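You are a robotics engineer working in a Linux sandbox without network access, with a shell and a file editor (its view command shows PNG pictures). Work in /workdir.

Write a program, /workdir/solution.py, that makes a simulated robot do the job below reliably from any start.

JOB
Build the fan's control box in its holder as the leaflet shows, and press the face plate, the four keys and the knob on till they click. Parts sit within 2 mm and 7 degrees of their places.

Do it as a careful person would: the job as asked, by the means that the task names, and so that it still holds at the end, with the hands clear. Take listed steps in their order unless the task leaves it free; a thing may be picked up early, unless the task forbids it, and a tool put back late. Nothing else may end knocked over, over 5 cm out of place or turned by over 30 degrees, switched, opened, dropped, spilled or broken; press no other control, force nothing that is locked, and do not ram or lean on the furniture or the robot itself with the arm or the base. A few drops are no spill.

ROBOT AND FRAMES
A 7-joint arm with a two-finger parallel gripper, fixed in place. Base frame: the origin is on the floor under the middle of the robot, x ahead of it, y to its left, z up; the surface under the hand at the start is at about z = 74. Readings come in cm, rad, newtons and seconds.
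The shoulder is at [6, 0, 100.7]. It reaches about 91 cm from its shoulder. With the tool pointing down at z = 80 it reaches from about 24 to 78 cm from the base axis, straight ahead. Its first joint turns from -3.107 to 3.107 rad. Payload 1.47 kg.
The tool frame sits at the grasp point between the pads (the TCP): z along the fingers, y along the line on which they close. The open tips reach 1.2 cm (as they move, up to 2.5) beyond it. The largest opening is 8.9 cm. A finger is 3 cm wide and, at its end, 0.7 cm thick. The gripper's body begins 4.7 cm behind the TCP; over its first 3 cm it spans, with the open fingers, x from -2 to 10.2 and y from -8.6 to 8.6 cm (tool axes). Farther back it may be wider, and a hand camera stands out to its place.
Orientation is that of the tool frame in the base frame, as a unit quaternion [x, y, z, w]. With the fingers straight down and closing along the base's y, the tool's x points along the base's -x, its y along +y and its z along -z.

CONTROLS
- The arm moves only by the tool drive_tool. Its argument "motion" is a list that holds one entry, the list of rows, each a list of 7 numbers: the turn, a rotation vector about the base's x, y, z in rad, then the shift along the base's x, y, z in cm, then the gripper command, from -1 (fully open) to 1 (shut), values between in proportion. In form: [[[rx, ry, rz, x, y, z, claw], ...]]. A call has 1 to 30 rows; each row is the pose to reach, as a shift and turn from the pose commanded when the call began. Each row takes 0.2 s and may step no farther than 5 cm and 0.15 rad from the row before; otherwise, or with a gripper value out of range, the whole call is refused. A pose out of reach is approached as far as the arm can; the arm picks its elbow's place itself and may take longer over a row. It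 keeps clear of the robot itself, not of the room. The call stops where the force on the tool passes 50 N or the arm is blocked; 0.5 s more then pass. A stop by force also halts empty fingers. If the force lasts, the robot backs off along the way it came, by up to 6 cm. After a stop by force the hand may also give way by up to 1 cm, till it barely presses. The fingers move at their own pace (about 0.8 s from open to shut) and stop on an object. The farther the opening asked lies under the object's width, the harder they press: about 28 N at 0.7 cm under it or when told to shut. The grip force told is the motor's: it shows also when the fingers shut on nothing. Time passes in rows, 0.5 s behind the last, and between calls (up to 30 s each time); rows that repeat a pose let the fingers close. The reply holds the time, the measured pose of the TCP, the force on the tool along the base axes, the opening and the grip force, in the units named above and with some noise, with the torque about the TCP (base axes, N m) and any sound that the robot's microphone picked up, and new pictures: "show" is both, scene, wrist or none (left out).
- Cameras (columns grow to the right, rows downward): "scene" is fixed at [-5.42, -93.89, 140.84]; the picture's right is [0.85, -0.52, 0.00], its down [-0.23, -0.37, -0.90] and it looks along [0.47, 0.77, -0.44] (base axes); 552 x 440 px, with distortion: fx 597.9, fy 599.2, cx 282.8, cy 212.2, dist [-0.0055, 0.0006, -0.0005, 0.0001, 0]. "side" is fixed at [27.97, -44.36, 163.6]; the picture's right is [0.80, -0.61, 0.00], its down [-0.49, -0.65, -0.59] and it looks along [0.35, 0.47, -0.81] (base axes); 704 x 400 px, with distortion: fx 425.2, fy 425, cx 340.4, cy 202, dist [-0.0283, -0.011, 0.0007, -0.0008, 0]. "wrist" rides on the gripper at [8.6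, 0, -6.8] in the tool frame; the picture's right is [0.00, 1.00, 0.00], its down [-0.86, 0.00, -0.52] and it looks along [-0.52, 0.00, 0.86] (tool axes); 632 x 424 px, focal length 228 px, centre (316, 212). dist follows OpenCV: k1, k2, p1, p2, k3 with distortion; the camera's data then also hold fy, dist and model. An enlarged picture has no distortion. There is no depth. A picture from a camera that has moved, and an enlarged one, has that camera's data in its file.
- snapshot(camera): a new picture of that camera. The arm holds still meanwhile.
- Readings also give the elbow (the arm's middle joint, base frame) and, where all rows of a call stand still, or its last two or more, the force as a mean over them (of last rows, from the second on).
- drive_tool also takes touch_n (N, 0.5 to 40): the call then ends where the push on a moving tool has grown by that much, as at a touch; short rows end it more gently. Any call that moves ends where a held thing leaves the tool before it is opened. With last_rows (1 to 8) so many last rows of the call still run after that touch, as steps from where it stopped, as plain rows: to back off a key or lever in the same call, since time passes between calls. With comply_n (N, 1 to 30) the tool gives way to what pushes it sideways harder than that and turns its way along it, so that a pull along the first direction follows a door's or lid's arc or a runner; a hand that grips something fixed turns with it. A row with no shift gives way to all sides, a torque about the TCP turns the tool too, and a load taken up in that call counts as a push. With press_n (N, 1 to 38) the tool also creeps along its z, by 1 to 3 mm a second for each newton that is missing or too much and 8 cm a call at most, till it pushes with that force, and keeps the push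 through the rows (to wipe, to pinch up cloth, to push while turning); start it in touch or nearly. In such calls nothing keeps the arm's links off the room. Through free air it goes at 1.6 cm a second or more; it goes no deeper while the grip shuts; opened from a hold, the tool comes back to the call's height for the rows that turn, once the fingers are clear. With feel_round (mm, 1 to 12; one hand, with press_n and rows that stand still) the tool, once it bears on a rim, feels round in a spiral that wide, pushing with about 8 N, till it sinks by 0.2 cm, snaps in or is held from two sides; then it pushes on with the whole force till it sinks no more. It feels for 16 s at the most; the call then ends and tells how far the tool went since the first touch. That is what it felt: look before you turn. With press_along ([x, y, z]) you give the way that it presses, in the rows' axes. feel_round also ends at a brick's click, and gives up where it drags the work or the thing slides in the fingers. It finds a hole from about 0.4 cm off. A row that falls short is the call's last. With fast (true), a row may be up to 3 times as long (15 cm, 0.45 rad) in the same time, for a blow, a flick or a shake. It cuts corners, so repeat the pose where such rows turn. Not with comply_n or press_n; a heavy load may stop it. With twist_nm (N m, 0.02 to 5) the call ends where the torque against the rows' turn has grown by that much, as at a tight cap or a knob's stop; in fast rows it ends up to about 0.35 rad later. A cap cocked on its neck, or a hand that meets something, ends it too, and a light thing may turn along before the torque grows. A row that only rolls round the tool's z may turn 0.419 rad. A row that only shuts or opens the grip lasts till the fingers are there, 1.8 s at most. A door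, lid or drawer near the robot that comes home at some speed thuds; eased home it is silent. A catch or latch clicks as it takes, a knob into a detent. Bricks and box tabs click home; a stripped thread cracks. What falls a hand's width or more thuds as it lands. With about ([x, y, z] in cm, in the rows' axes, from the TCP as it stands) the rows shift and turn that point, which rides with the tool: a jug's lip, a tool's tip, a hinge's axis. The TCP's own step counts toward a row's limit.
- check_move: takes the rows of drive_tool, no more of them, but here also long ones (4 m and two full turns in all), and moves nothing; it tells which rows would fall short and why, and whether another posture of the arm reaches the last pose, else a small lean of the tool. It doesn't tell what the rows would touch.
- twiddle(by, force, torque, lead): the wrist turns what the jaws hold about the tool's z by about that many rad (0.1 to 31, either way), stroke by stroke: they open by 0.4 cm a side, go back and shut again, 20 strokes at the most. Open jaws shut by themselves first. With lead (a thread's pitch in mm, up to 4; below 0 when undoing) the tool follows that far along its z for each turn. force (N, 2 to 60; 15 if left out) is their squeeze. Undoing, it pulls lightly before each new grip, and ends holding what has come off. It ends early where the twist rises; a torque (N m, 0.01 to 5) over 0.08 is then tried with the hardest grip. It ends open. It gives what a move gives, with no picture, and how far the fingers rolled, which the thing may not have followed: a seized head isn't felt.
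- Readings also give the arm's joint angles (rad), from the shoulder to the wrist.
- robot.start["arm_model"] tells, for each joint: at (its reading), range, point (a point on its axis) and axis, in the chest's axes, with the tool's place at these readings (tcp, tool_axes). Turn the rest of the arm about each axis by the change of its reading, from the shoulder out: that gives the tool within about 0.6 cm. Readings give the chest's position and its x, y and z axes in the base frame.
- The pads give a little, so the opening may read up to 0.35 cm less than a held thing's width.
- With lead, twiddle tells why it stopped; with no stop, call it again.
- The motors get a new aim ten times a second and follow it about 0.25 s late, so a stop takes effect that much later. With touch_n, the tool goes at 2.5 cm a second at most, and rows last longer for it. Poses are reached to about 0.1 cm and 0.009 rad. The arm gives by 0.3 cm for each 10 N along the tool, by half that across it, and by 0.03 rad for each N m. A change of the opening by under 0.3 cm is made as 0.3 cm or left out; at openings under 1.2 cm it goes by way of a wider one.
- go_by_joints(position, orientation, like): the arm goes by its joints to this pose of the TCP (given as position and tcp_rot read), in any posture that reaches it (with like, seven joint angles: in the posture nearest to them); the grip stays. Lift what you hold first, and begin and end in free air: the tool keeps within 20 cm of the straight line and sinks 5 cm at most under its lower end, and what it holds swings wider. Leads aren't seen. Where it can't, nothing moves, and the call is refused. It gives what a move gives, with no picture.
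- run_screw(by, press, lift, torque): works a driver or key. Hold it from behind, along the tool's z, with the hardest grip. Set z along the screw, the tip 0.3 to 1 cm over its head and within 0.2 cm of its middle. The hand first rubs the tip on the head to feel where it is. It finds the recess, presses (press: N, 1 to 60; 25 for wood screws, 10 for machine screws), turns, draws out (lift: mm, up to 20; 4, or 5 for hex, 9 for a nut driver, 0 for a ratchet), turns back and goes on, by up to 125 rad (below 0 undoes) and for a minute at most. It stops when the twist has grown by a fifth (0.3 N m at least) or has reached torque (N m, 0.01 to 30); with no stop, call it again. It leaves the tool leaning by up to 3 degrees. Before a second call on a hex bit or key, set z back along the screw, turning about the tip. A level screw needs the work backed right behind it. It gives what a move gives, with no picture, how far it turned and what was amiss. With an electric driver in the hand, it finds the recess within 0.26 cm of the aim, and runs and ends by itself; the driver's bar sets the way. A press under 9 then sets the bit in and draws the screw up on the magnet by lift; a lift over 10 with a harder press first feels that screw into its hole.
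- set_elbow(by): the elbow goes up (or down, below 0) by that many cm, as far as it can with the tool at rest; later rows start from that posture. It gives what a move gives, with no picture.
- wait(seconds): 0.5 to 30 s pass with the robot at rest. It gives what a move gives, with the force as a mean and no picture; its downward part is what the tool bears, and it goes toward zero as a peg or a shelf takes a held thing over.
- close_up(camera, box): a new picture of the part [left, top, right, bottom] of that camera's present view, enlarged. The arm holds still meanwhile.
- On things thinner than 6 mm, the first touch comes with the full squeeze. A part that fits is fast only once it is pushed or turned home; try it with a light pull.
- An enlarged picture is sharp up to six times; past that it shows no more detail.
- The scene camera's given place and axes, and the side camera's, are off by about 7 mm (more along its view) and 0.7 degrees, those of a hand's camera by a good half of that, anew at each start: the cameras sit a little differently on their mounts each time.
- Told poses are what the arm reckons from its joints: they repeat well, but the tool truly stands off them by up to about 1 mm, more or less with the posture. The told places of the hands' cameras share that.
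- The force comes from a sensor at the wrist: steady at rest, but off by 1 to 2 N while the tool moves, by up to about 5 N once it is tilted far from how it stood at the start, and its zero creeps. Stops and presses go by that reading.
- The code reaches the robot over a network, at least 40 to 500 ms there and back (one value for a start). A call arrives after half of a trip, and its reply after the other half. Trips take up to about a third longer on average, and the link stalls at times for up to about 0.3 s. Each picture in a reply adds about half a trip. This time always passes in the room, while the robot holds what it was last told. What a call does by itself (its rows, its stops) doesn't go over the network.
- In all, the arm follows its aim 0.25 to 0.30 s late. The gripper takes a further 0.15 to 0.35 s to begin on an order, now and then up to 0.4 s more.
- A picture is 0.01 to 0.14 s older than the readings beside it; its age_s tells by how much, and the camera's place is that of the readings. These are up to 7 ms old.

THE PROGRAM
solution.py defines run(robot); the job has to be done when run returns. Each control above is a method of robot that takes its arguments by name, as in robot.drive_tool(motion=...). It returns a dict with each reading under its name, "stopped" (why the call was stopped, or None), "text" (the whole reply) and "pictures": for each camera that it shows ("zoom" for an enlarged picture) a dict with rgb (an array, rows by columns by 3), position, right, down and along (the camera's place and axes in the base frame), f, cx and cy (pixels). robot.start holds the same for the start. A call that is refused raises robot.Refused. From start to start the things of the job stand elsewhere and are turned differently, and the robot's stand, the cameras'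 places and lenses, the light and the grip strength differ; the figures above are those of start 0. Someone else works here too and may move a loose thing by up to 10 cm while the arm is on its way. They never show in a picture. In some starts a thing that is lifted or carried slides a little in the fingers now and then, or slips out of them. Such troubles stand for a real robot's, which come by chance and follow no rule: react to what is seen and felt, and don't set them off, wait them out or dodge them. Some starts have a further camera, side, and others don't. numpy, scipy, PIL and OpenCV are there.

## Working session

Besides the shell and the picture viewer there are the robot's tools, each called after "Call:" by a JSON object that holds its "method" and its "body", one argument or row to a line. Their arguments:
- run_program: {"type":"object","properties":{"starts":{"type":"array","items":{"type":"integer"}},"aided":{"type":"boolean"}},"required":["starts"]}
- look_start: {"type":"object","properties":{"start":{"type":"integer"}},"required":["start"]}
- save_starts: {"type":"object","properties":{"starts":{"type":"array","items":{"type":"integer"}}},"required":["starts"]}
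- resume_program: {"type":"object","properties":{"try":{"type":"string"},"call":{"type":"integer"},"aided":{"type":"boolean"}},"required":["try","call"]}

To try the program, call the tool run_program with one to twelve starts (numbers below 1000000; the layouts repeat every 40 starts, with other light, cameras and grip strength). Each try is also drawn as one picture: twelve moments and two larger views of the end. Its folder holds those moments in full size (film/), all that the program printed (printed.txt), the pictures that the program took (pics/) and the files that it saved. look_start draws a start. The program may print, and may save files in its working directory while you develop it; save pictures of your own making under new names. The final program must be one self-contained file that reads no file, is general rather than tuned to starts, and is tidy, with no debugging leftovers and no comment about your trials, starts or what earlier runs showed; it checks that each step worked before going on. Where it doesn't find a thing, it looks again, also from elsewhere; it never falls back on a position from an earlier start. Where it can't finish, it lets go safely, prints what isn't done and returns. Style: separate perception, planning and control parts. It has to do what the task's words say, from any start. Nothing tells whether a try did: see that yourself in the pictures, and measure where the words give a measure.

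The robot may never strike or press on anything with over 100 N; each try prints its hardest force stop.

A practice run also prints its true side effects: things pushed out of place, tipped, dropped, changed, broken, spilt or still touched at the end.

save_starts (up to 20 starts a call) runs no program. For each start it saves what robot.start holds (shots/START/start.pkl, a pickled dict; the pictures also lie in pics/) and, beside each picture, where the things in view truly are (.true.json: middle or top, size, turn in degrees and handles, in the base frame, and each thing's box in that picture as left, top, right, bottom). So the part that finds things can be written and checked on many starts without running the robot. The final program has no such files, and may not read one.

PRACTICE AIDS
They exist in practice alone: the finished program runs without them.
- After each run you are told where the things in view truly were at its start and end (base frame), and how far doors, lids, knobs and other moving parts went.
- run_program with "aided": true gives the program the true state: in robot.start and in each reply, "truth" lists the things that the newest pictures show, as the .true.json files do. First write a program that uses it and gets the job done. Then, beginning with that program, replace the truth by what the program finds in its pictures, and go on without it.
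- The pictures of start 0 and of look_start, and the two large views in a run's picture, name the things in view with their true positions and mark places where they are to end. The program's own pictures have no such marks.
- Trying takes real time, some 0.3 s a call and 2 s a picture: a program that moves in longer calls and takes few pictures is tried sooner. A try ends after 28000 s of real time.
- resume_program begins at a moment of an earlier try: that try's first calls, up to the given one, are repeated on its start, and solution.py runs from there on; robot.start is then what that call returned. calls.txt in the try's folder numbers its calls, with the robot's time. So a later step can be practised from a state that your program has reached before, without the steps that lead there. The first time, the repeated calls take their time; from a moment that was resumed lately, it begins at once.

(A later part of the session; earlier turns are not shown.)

```bash
cd /workdir; cat /tmp/reg.txt | tail -30; wc -l src/*.py; ls runs | tail -20
```

```text
   529 src/10_geometry.py
   288 src/20_fitting.py
   228 src/30_survey.py
   278 src/35_recognising.py
   473 src/40_planning.py
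    94 src/50_control.py
   541 src/60_job.py
  2431 total
027_start5
027_start6
027_start7
028_start15
028_start4
028_start6
028_start7
028_start9
029_start0
029_start10
029_start12
029_start13
029_start14
029_start16
030_start15
030_start17
030_start18
030_start19
030_start7
030_start9
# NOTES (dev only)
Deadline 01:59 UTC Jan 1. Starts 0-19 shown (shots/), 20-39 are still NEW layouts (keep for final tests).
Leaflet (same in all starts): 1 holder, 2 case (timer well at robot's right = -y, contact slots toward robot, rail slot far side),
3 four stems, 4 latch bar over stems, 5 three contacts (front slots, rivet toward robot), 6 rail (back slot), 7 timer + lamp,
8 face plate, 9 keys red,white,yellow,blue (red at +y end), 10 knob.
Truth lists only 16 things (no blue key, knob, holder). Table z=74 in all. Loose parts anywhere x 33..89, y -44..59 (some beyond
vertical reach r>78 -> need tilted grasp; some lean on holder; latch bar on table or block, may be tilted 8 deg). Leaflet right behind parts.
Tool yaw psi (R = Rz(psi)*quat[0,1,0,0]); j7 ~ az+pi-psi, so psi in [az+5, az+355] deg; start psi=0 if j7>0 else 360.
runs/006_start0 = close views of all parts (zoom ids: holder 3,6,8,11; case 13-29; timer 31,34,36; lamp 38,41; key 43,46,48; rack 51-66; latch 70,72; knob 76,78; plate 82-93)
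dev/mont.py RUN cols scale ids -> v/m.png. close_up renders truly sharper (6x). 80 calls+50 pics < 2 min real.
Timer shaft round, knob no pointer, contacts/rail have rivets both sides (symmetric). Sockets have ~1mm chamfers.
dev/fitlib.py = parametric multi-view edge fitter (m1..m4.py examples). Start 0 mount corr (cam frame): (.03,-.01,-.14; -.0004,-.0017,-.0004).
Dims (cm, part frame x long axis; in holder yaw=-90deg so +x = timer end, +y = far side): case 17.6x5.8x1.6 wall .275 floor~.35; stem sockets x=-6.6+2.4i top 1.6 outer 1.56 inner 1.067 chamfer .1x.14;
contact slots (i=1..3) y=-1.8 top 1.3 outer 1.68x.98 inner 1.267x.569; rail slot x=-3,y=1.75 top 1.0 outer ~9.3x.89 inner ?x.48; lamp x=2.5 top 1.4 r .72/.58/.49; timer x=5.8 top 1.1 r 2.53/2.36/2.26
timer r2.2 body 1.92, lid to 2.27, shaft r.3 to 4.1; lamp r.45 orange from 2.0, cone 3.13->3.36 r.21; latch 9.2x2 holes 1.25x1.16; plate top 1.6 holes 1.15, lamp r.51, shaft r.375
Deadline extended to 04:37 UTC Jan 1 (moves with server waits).
```

```bash
cd /workdir; cat src/60_job.py
```

```text
# ======================================================================================
# The job
# ======================================================================================

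TABLE_Z = 74.0      # about; the close views of the holder correct it
# Where to try a part that doesn't go in, in the tool's x and y: first along the pads, where the hold is least sure.
INSERT_OFFSETS = ((0, 0), (0.2, 0), (-0.2, 0), (0, 0.17), (0, -0.17), (0.18, 0.17), (-0.18, -0.17), (0.18, -0.17),
                  (-0.18, 0.17))
SURE = 0.64         # the strength of a fit from which on a thing counts as recognised
NARROW = 0.6        # the opening with which the fingers hide least


class Worker:
    """Gets the hand about among the things on the table."""

    def __init__(self, robot):
        self.arm = Arm(robot)
        self.eyes = Eyes(robot, self.arm)
        self.scene = Scene(TABLE_Z)
        self.load = None        # the thing in the hand
        self.hold = None        # its pose in the tool frame

    def follow_route(self, goal):
        bulk = hand_shape(round(self.arm.gap, 1)).body[::3]
        if self.load:
            bulk = np.concatenate([bulk, apply(self.hold, self.load.shape.corners)])
        *way, _ = plan_route(self.scene, self.arm.pose, goal, bulk, self.load)
        if not self.arm.move(*way, step=2.5 if self.load else 3.8):
            raise Setback('the arm was stopped on its way')
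        if way[-1][2, 3] - goal[2, 3] > 0.01 and self.arm.feel_to(goal, 5, 0.5):
            self.arm.move(way[-1])
            raise Setback('something is in the way')

    def unwind(self):
        with suppress(FellShort):
            self.follow_route(home(self.arm.pose))
        self.arm.unwind(home(self.arm.pose))

    def travel(self, goal):
        """Takes the hand over everything to the goal.  The last leg, downward, is by feel."""
        if self.arm.wound and not self.load:
            self.unwind()
        try:
            self.follow_route(goal)
        except FellShort:
            self.unwind()
            self.follow_route(goal)


class Finder(Worker):
    """Finds the things on the table, and finds them again when they have moved."""

    def __init__(self, robot):
        super().__init__(robot)
        self.table = None       # the table's colour

    def overview(self):
        """Wide pictures of the whole table."""
        views = []
        way = 1 if self.arm.pose[1, 3] < 0 else -1
        for radius, bearings in ((42, (-42, -10, 22, 54)), (68, (52, 30, 8, -14, -36))):
            for angle in np.array(bearings[::way]) * DEG:
                self.travel(overlook(self.scene, radius, angle, 28))
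                views.append(self.eyes.wide())
        return views

    def views_round(self, point):
        """Wide pictures of the table round a point."""
        views = []
        for aside in (-9, 0, 9):
            radius = np.clip(level_distance(point, SHOULDER) - abs(aside) / 2, 40, 68)
            self.travel(overlook(self.scene, radius, bearing(point) + aside / radius, 24))
            views.append(self.eyes.wide())
        return views

    def calibrate(self, guess):
        """Finds the holder exactly, and with it how the camera sits and how high the table is."""
        holder = Thing('holder', 'wood')
        views, poses = [], []
        spot = guess[:3, 3]
        for twist, lean, height, back in ((0, 12, 24, 0), (-90, 12, 24, 0), (0, 0, 18, -8), (90, 12, 24, 0),
                                          (0, 35, 25, 7)):
            eye = spot + height * UP - back * outward(spot)
            self.travel(camera_pose(eye, bearing(spot) + np.pi + twist * DEG, lean * DEG))
            view = self.eyes.zoom(apply(guess, holder.shape.corners), 2.0)
            fit = sight_holder(view, guess)
            if fit.support > 0.7:
                views.append(view)
                poses.append(fit.pose)
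        if len(views) < 3:
            return None
        fingers = []
        for gap in (4.4, NARROW):
            self.arm.open_to(gap)
            fingers.append(self.eyes.zoom(apply(self.arm.pose, corners((-1.6, -3.6, -1.5), (1.6, 3.6, 2.5)))))
        mount, fit = calibrate(views, poses, fingers)
        if fit.support < 0.65:
            return None
        pose = fit.pose
        self.eyes.mount, self.scene.table_z = mount, pose[2, 3]
        if pose[:3, 1] @ outward(spot) < 0:
            pose = pose @ turn(z=np.pi)
        holder.pose, holder.exact = pose, True
        return holder

    def look_at(self, points, margin, asides=(0,)):
        """An enlarged picture of some points, from above them or from the first of the asides that will do."""
        spot = points.mean(0)
        above = np.r_[spot[:2], self.scene.table_z + 18.5 + 0.3 * np.linalg.norm(np.ptp(points, axis=0))]
        eyes = [above + aside - back * outward(spot) for back in (0, 4, 8, 14) for aside in asides]
        self.travel(plan_look(self.scene, spot, eyes, self.arm.gap))
        return self.eyes.zoom(points, margin)

    def study(self, thing, guess, span=3.0):
        """Looks from three sides for the thing in any pose near a place.  Tells how surely it is there, from 0 to 1."""
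        thing.pose, thing.exact, thing.racked = None, False, False
        spot, floor = apply(guess, thing.shape.middle), self.scene.table_z
        spot[2] = floor + 1.2
        points = apply(shift(*spot) @ turn(z=yaw_of(guess)), corners(-thing.shape.size / 2, thing.shape.size / 2))
        views, maps = [], []
        for angle in np.array([180, 60, -60]) * DEG:
            views.append(self.look_at(points, span + 1.2, [6.5 * turn(z=bearing(spot) + angle)[:3, 0]]))
            maps.append(evidence(views[-1], thing, self.scene.standing(), self.table))
            outlines = Outlines(thing.shape, views, maps, spot, span, floor)
            if not len(outlines.centres):
                return 0.0
        fit = recognise_fallen(thing, outlines, self.scene)
        if not fit or fit.strength < 0.45 or not colour_fits(thing, fit.pose, views[0], tints(views[0], self.table)):
            return 0.0
        thing.pose = thing.shape.on(fit.pose, max(thing.shape.bottom(fit.pose), floor))
        thing.exact, thing.doubtful = True, fit.strength < SURE
        if thing.kind in RIVETS:
            self.tell_way_up(thing)
        return fit.strength

    def tell_way_up(self, thing):
        """Looks at both faces of a contact or the rail to see at which edge its rivets are."""
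        if thing.pose[2, 2] < -0.7:
            thing.pose = thing.shape.flipped(thing.pose)
        facing, seen = thing.pose[:3, 1] * (1, 1, 0), 0.0
        for side in (1, -1):
            with suppress(Setback):
                view = self.look_at(thing.corners, 1.0, [side * 14 * facing, side * 10 * facing])
                seen += rivet_evidence(thing, view, self.scene.hiding(thing))
        if seen < -0.12:
            thing.pose = thing.shape.flipped(thing.pose)

    def inspect(self, thing, guess, span=1.0):
        """Takes a close look for the thing the right way up at a place.  Tells how surely it is there, from 0 to 1."""
        thing.pose, thing.exact, thing.racked = None, False, False
        rough = replace(thing, pose=guess)
        view = self.look_at(rough.corners, span + 0.7)
        guesses = [pose for height in self.scene.rest_heights(thing)
                   for pose in turned_guesses(thing, thing.shape.laid(UP, rough.centre, height, yaw_of(guess)))]
        fit = recognise(thing, guesses, view, self.scene.hiding(rough), span, tints(view, self.table))
        if fit is None:
            return 0.0
        sure = 0.5 if thing.kind in FIXTURES else 0.78 if self.scene.touching(replace(thing, pose=fit.pose)) else 0.65
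        if fit.support > sure and fit.strength > 0.5 and self.scene.possible(thing, fit.pose):
            thing.pose, thing.exact, thing.doubtful = fit.pose, True, False
            return fit.strength
        return 0.0 if thing.kind in FIXTURES else self.study(thing, fit.pose, 1.5)

    def find(self, thing, guesses, look):
        """Looks at one guessed place after another till it is sure of the thing; else takes the likeliest."""
        found = []
        for guess in guesses:
            with suppress(Setback):
                if sureness := look(thing, guess):
                    misled = sum(level_distance(pose[:3, 3], thing.pose[:3, 3]) < 1.5 for pose in thing.lost_at)
                    found.append((sureness - 0.08 * misled, thing.pose, thing.doubtful))
                    if found[-1][0] > SURE:
                        break
        _, thing.pose, thing.doubtful = max(found, key=lambda entry: entry[0], default=(0, None, False))
        thing.exact = bool(found)
        return thing.exact

    def find_racks(self, survey):
        """Finds the two racks, and the contacts and the rail that stand in one of them."""
        rack, spare = Thing('contact rack', 'wood'), Thing('spare rack', 'wood')
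        places = [pose for _, pose in survey.patches('rack', 1.3, 19, 2.8, 2)]
        metal = survey.layer('orange', 2.0) + survey.layer('yellow', 2.0)
        places.sort(key=lambda pose: -metal[survey.footprint(rack.shape, pose, 0)].mean())
        for thing, guess in zip((rack, spare), places):
            self.scene.things.append(thing)
            if not self.inspect(thing, guess, 1.5):
                thing.pose = guess
            survey.claim(thing.shape, thing.pose, 0.6)
        if rack.pose is None:
            raise Stuck('the rack of the contacts was not found')
        copper = survey.layer('orange', 2.0) - survey.layer('yellow', 2.0)
        if (copper * apply(inv(rack.pose), survey.grid)[..., 0])[survey.footprint(rack.shape, rack.pose, 0)].sum() > 0:
            rack.pose = rack.pose @ turn(z=np.pi)
        for kind, tint, x in [('contact', 'orange', x) for x in RACK_CONTACT_X] + [('rail', 'yellow', RACK_RAIL_X)]:
            self.scene.things.append(Thing(kind, tint, rack.pose @ shift(x, 0, RACK_FLOOR), exact=True, racked=True))

    def take_stock(self, parts):
        """Finds the leaflet, the holder, the racks and the parts."""
        self.arm.unwind(home(self.arm.pose))
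        self.arm.open_to(NARROW)
        views = self.overview()
        self.table = table_colour(views)
        survey = Survey(views, self.table, self.scene.table_z)
        leaflet = Thing('leaflet', 'paper', survey.leaflet())
        self.scene.things.append(leaflet)
        holder = next(filter(None, map(self.calibrate, survey.candidates(Thing('holder', 'wood')))), None)
        if holder is None:
            raise Stuck('the holder was not found')
        self.scene.things.append(holder)
        for view in views:
            view.mount = self.eyes.mount
        leaflet.pose = Survey(views, self.table, self.scene.table_z).leaflet()
        survey = Survey(views, self.table, self.scene.table_z, leaflet.pose)
        self.scene.top = survey.top
        survey.claim(holder.shape, holder.pose, 0.0)
        self.find_racks(survey)
        for thing in sorted(parts, key=lambda thing: -np.prod(thing.shape.size[:2])):
            self.scene.things.append(thing)
            if self.find(thing, survey.candidates(thing), self.inspect):
                survey.claim(thing.shape, thing.pose)
        block, bar = Thing('block', 'wood'), self.scene.the('bar')
        self.scene.things.append(block)
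        raised = bar.exact and bar.shape.bottom(bar.pose) > self.scene.table_z + 0.6
        if not self.find(block, survey.candidates(block), self.inspect) and raised:
            block.pose = block.shape.laid(UP, bar.centre, self.scene.table_z, yaw_of(bar.pose))
        if any(thing.pose is None for thing in parts):
            self.search(views, holder.centre)

    def look_again(self, thing):
        """Makes sure of a thing that may have moved or toppled.  Tells whether it is still about there."""
        guess = thing.pose
        plain = tilt_of(guess) < 2 * DEG and thing.kind not in RIVETS     # these show only from the side
        return plain and self.inspect(thing, guess) or self.study(thing, guess)

    def recheck(self, views, near):
        """Takes a close look at those loose things near a point that wide pictures don't show where they were."""
        for thing in self.scene.loose():
            if thing.pose is not None and not thing.racked and level_distance(thing.centre, near) < 14 + thing.radius:
                if assess(thing.shape, thing.pose, views, self.scene.hiding(thing)).strength < 0.55:
                    self.look_again(thing)

    def leads(self, thing, survey, near):
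        """Where a missing thing may be: where it was last, on the open table, or on and among the others."""
        yield from thing.lost_at[-1:]
        tried = []
        for in_the_open in (True, False):
            survey.free = survey.top.copy()
            for other in self.scene.standing(thing):
                if in_the_open or other.tint == thing.tint or other.kind == 'leaflet':
                    survey.claim(other.shape, other.pose, None if in_the_open and other.kind != 'leaflet' else 0.4)
            for pose in survey.fallen(thing, near, 0.5 * in_the_open):
                if all(level_distance(pose[:3, 3], other[:3, 3]) > 1.5 for other in tried):
                    tried.append(pose)
                    yield pose

    def search(self, views, near):
        """Looks for the missing things, with the help of wide pictures."""
        survey = Survey(views, self.table, self.scene.table_z, self.scene.the('leaflet').pose)
        things = sorted(self.scene.loose(), key=lambda thing: -thing.radius)
        if any(thing.pose is None for thing in things):
            for thing in things:
                if thing.doubtful and thing.pose is not None:
                    thing.lose(thing.pose)
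        for thing in things:
            if thing.pose is None:
                self.find(thing, self.leads(thing, survey, near), self.study)


class Handler(Finder):
    """Picks parts up and sets them down."""

    def __init__(self, robot):
        super().__init__(robot)
        self.grasp = None       # how the load is held

    def look_over(self, thing, goal):
        """Two pictures of the thing with the hand turned as for the grasp.  Tells whether it is still there."""
        high, near = plan_look_over(self.scene, thing, goal, self.arm.gap)
        self.travel(high)
        others = self.scene.hiding(thing)
        above = self.eyes.zoom(thing.corners, 0.8)
        rough = scan(thing.visible, [thing.pose], [above], 0.2 if thing.racked else 0.35, others, 0.05)[0]
        fit = refine(thing.visible, rough, [above], FLAT, others)
        if fit.support < 0.45:
            return False
        thing.pose = fit.pose
        self.travel(near)
        fit = pinpoint(thing, [above, self.eyes.zoom(thing.corners, 0.8)], others, self.scene.rest_heights(thing))
        thing.pose = fit.pose
        return fit.support > 0.4

    def lower_round(self, thing, grasp):
        """Brings the open fingers down round the thing.  Tells whether they got there."""
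        goal = thing.pose @ grasp.tool
        self.arm.move(lifted(goal, self.arm.pose[2, 3] - goal[2, 3]))
        shut, opened = (apply(goal, hand_shape(round(gap, 1)).body)[:, 2].min() for gap in (grasp.width, self.arm.gap))
        if shut > self.scene.table_z + 0.12:
            return not self.arm.feel_to(goal, 3) or self.arm.pose[2, 3] < goal[2, 3] + 0.25
        # A flat thing leaves no room for error, so the table is felt for.
        if self.arm.feel_to(lifted(goal, 0.5), 3):
            return False
        if self.arm.feel_to(lifted(goal, -0.6), 2, 0.1):
            self.arm.move(lifted(self.arm.pose, opened - shut + 0.04))
        return abs(self.arm.pose[2, 3] - goal[2, 3]) < 0.3

    def pick(self, thing, grasp):
        self.arm.open_to(grasp.opening)
        reached = self.look_over(thing, thing.pose @ grasp.tool) and self.lower_round(thing, grasp)
        if reached:
            self.arm.shut()
        if not reached or not 0.6 * thing.shape.size.min() < self.arm.gap < grasp.width + 0.3:
            self.arm.open_to(grasp.opening)
            self.arm.move(lifted(self.arm.pose, 3), step=1.5)
            thing.lose(thing.pose)
            raise Setback(f'the {thing.name} is not where it was')
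        view = self.eyes.zoom(thing.corners, 0.8)
        around = [(shape, inv(view.tool) @ pose) for shape, pose in self.scene.hiding(thing)]
        expected = squared_up(thing, inv(view.tool) @ thing.pose, inv(grasp.tool))
        self.hold = refine(thing.visible, expected, [view.in_hand()], GRIPPED, around).pose
        thing.racked = False
        self.load, self.grasp, self.arm.held = thing, grasp, self.arm.gap
        self.arm.rise(1.2, 0.4)

    def check_hold(self, widely, *also):
        """Follows a slide of the load in the fingers, in a picture that also shows further points."""
        thing = self.load
        thing.pose = self.arm.pose @ self.hold
        view = self.eyes.zoom(np.concatenate([thing.corners, *also]), 2.5 if also else 1.5)
        self.hold = follow_slide(thing.shape, self.hold, view, self.scene.hiding(thing), widely)
        thing.pose = self.arm.pose @ self.hold
        return view

    def release(self, spare):
        self.load.pose = self.load.right_way_up(self.arm.pose @ self.hold)
        self.load = None
        self.arm.open_to(self.arm.gap + spare)

    def set_down(self, near, suits=None):
        """Stands the load on free table near a point, if possible in a pose that suits what comes next."""
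        thing, grasp = self.load, self.grasp
        spots = list(islice(plan_set_down(self.scene, thing, self.hold, grasp, near), 20 if suits else 1))
        if not spots:
            raise Stuck(f'there is no room to put the {thing.name} down')
        spot = next((spot for spot in spots if suits and suits(*self.scene.supposing(thing, thing.right_way_up(spot)))),
                    spots[0])
        self.travel(shift(z=2.0) @ spot @ inv(self.hold))
        self.check_hold(True)
        self.arm.move(shift(z=2.0) @ spot @ inv(self.hold))
        self.arm.feel_to(shift(z=-0.8) @ spot @ inv(self.hold), 2, 0.12)
        self.release(1.2)
        thing.pose = resting(thing.pose, thing.shape, [self.scene.table_z])
        self.arm.move(lifted(self.arm.pose, max(3, np.ptp(thing.corners[:, 2]) + 1)), step=1.0)
        if not self.look_again(thing):
            raise Setback(f'the {thing.name} did not stay where it was put')

    def push(self, thing, gap, start, end):
        """Pushes a part along with the fingers."""
        self.arm.open_to(gap)
        self.travel(start)
        self.arm.feel_to(end, 8, 0.4)
        thing.pose = shift(*(self.arm.pose - start)[:3, 3]) @ thing.pose
        self.arm.move(shift(*(0.4 * unit((start - end)[:3, 3]))) @ self.arm.pose)
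        self.arm.rise(3)
        self.arm.open_to(NARROW)
        if not self.study(thing, thing.pose):
            raise Setback(f'the {thing.name} did not go where it was pushed')

    def rearrange(self, thing, step):
        """Rights a part, or moves it or what is in its way, so that it can be grasped for its step."""
        now = turns_left(thing, face_of(thing.pose))
        for turns in range(now + 1):
            if grasp := plan_any_grasp(self.scene, thing, turns):
                self.pick(thing, grasp)
                self.set_down(thing.centre, lambda scene, moved: plan_any_grasp(scene, moved, turns - 1) if turns
                              else plan_grasp(scene, moved, step))
                return
        stroke = plan_push(self.scene, thing)
        for other in self.scene.neighbours(thing):
            grasp = plan_any_grasp(self.scene, other, turns_left(other, face_of(other.pose)))
            if grasp and (not stroke or plan_any_grasp(self.scene.supposing(other, None)[0], thing, now)):
                self.pick(other, grasp)
                self.set_down(other.centre + 15 * unit(other.centre - thing.centre))
                return
        if not stroke:
            raise Stuck(f'the {thing.name} cannot be grasped where it lies')
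        self.push(thing, *stroke)


class Builder(Handler):
    """Puts the parts into the box."""

    def seat(self, step):
        return self.scene.the(step.base).pose @ step.seat

    def locate_base(self, step, view, part):
        """Measures anew where the thing that takes the part is."""
        base = self.scene.the(step.base)
        others = [(other.shape, other.pose) for other in self.scene.standing(base) if other.built_in or other is part]
        rough = scan(base.shape, [base.pose], [view], 0.25, others, 0.04)[0]
        fit = refine(base.shape, rough, [view], FLAT, others, 0.1)
        if fit.support > 0.4:
            base.pose = fit.pose

    def insert(self, step):
        """Lines the load up over its seat and lets it down into it by feel."""
        thing, across = self.load, self.scene.the(step.base).pose[:3, 1]

        def goal(height):
            return shift(z=height) @ self.seat(step) @ turn(z=self.grasp.seat_turn) @ inv(self.hold)

        high = goal(self.scene.table_z + CRUISE + 0.5 - self.seat(step)[2, 3])
        # The hold is checked beside the holder, where the camera has plain table behind the load.
        beyond = across @ (self.arm.pose - high)[:3, 3] > 0 and across @ high[:3, 0] < 0.5
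        self.travel(shift(*((7 if beyond and reachable(shift(*(7 * across)) @ high) else -7) * across)) @ high)
        seated = apply(self.seat(step), thing.shape.corners)
        if step.kind == 'plate':    # from there on it hides the holder
            self.locate_base(step, self.check_hold(True, seated), thing)
        else:
            self.check_hold(True)
        self.travel(goal(step.entry + 0.6))
        for offset in INSERT_OFFSETS:
            view = self.check_hold(False, seated)
            if step.kind != 'plate':
                self.locate_base(step, view, thing)
            points, aside = apply(self.hold, thing.shape.corners), shift(*offset)
            for _ in range(2):
                self.arm.move(goal(step.entry + 0.3) @ aside)
                if np.abs(apply(self.arm.pose, points) - apply(goal(0) @ aside, points))[:, :2].max() < 0.07:
                    break
            self.arm.feel_to(goal(-0.35) @ aside, 6, 0.15)
            if self.arm.pose[2, 3] - goal(0)[2, 3] < (step.entry + 0.2 if step.kind == 'knob' else 0.35):
                self.release(0.6)
                self.arm.rise(step.entry + 3)
                return
            self.arm.move(goal(step.entry + 0.6), step=1.0)
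        raise Setback(f'the {thing.name} does not go in')

    def press(self, step, thing):
        """Presses a part with the shut fingers, harder and harder, till it clicks."""
        self.arm.shut()
        spot, yaw = ((-0.6, 2.1), 0) if step.kind == 'plate' else ((0, 0), -np.pi / 2)
        goal = self.seat(step) @ shift(*spot, thing.shape.size[2] + tip_reach(0)) @ turn(z=yaw) @ TOOL_DOWN
        self.travel(shift(z=1.4 if step.kind == 'knob' else 0.8) @ goal)
        heard = self.arm.snaps
        for force in (12, 24, 34, 40):
            # The arm gives outward under a push from below, so the stroke leans inward.
            self.arm.feel_to(shift(*(-3.2 * (UP + 0.1 * outward(goal[:3, 3])))) @ goal, force, 0.15)
            self.arm.move(shift(z=0.5) @ goal, step=1.5)
            if self.arm.snaps > heard:
                self.arm.rise(3)
                return
        raise Stuck(f'the {thing.name} did not click')

    def in_seat(self, step, thing, slack):
        """Whether two pictures out of three, from different sides, show the thing in its seat or up to slack above."""
        base = self.scene.the(step.base)
        within = inv(base.pose) @ thing.pose
        aside = 9 * self.arm.pose[:3, 1]
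        votes = []
        for asides in (None, [0], [aside, -aside]):
            view = self.look_at(thing.corners, 2.5, asides) if asides else self.eyes.zoom(thing.corners, 2.5)
            self.locate_base(step, view, thing)
            thing.pose = base.pose @ within
            votes.append(sits_at(thing, view, self.scene.hiding(thing), slack))
            if votes.count(votes[-1]) == 2:
                return votes[-1]

    def advance(self, step, parts):
        """Does the next thing towards a step.  Tells whether the step is done."""
        thing, grasp = next(((thing, grasp) for thing in parts if (grasp := plan_grasp(self.scene, thing, step))),
                            (parts[0], None))
        if grasp is None:
            self.rearrange(thing, step)
            return False
        self.pick(thing, grasp)
        heard = self.arm.snaps
        try:
            self.insert(step)
        except Slipped:
            if level_distance((self.arm.pose @ self.hold)[:3, 3], self.seat(step)[:3, 3]) > 0.5:
                raise
            self.load = None
        thing.pose = self.seat(step) @ turn(z=grasp.seat_turn)
        loose = step.snaps and self.arm.snaps == heard
        if not self.in_seat(step, thing, step.entry if loose else 0.0):
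            thing.lose(thing.pose)
            raise Setback(f'the {thing.name} is not in its place')
        thing.built_in = True
        if loose:
            self.press(step, thing)
        return True

    def build_in(self, step):
        """Does one step of the leaflet; after a setback it looks round and tries again."""
        parts = [thing for thing in self.scene.loose() if (thing.kind, thing.tint) == (step.kind, step.tint)]
        upset, trouble = None, 'it took too many tries'
        for _ in range(20):
            try:
                if self.load:
                    self.set_down(self.arm.pose[:3, 3])
                if upset is not None:
                    self.arm.open_to(NARROW)
                    views = self.views_round(upset)
                    self.recheck(views, upset)
                    self.search(views, upset)
                if all(thing.pose is None for thing in parts):
                    self.arm.open_to(NARROW)
                    self.search(self.overview(), self.seat(step)[:3, 3] if upset is None else upset)
                upset, known = None, [thing for thing in parts if thing.pose is not None]
                if not known:
                    raise Stuck(f'the {parts[0].name} was not found')
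                if self.advance(step, known):
                    return
            except Setback as setback:
                upset, trouble = self.arm.pose[:3, 3] if upset is None else upset, str(setback)
                if self.load and not self.arm.held:
                    self.load.lose(self.arm.pose @ self.hold)
                    self.load = None
        raise Stuck(trouble)

    def withdraw(self):
        """Puts down whatever is held and takes the hand away."""
        with suppress(Stuck, Setback):
            if self.load:
                self.set_down(self.arm.pose[:3, 3])
        self.follow_route(home(self.arm.pose))


def run(robot):
    builder, steps = Builder(robot), leaflet_steps()
    try:
        builder.take_stock([Thing(step.kind, step.tint) for step in steps if step.kind not in RACKED])
        while steps:
            builder.build_in(steps[0])
            steps.pop(0)
    except (Stuck, Setback, robot.Refused) as trouble:
        print(f'Stopped, as {trouble}.  Not built in:', ', '.join(Thing(step.kind, step.tint).name for step in steps))
    with suppress(Stuck, Setback, robot.Refused):
        builder.withdraw()
```

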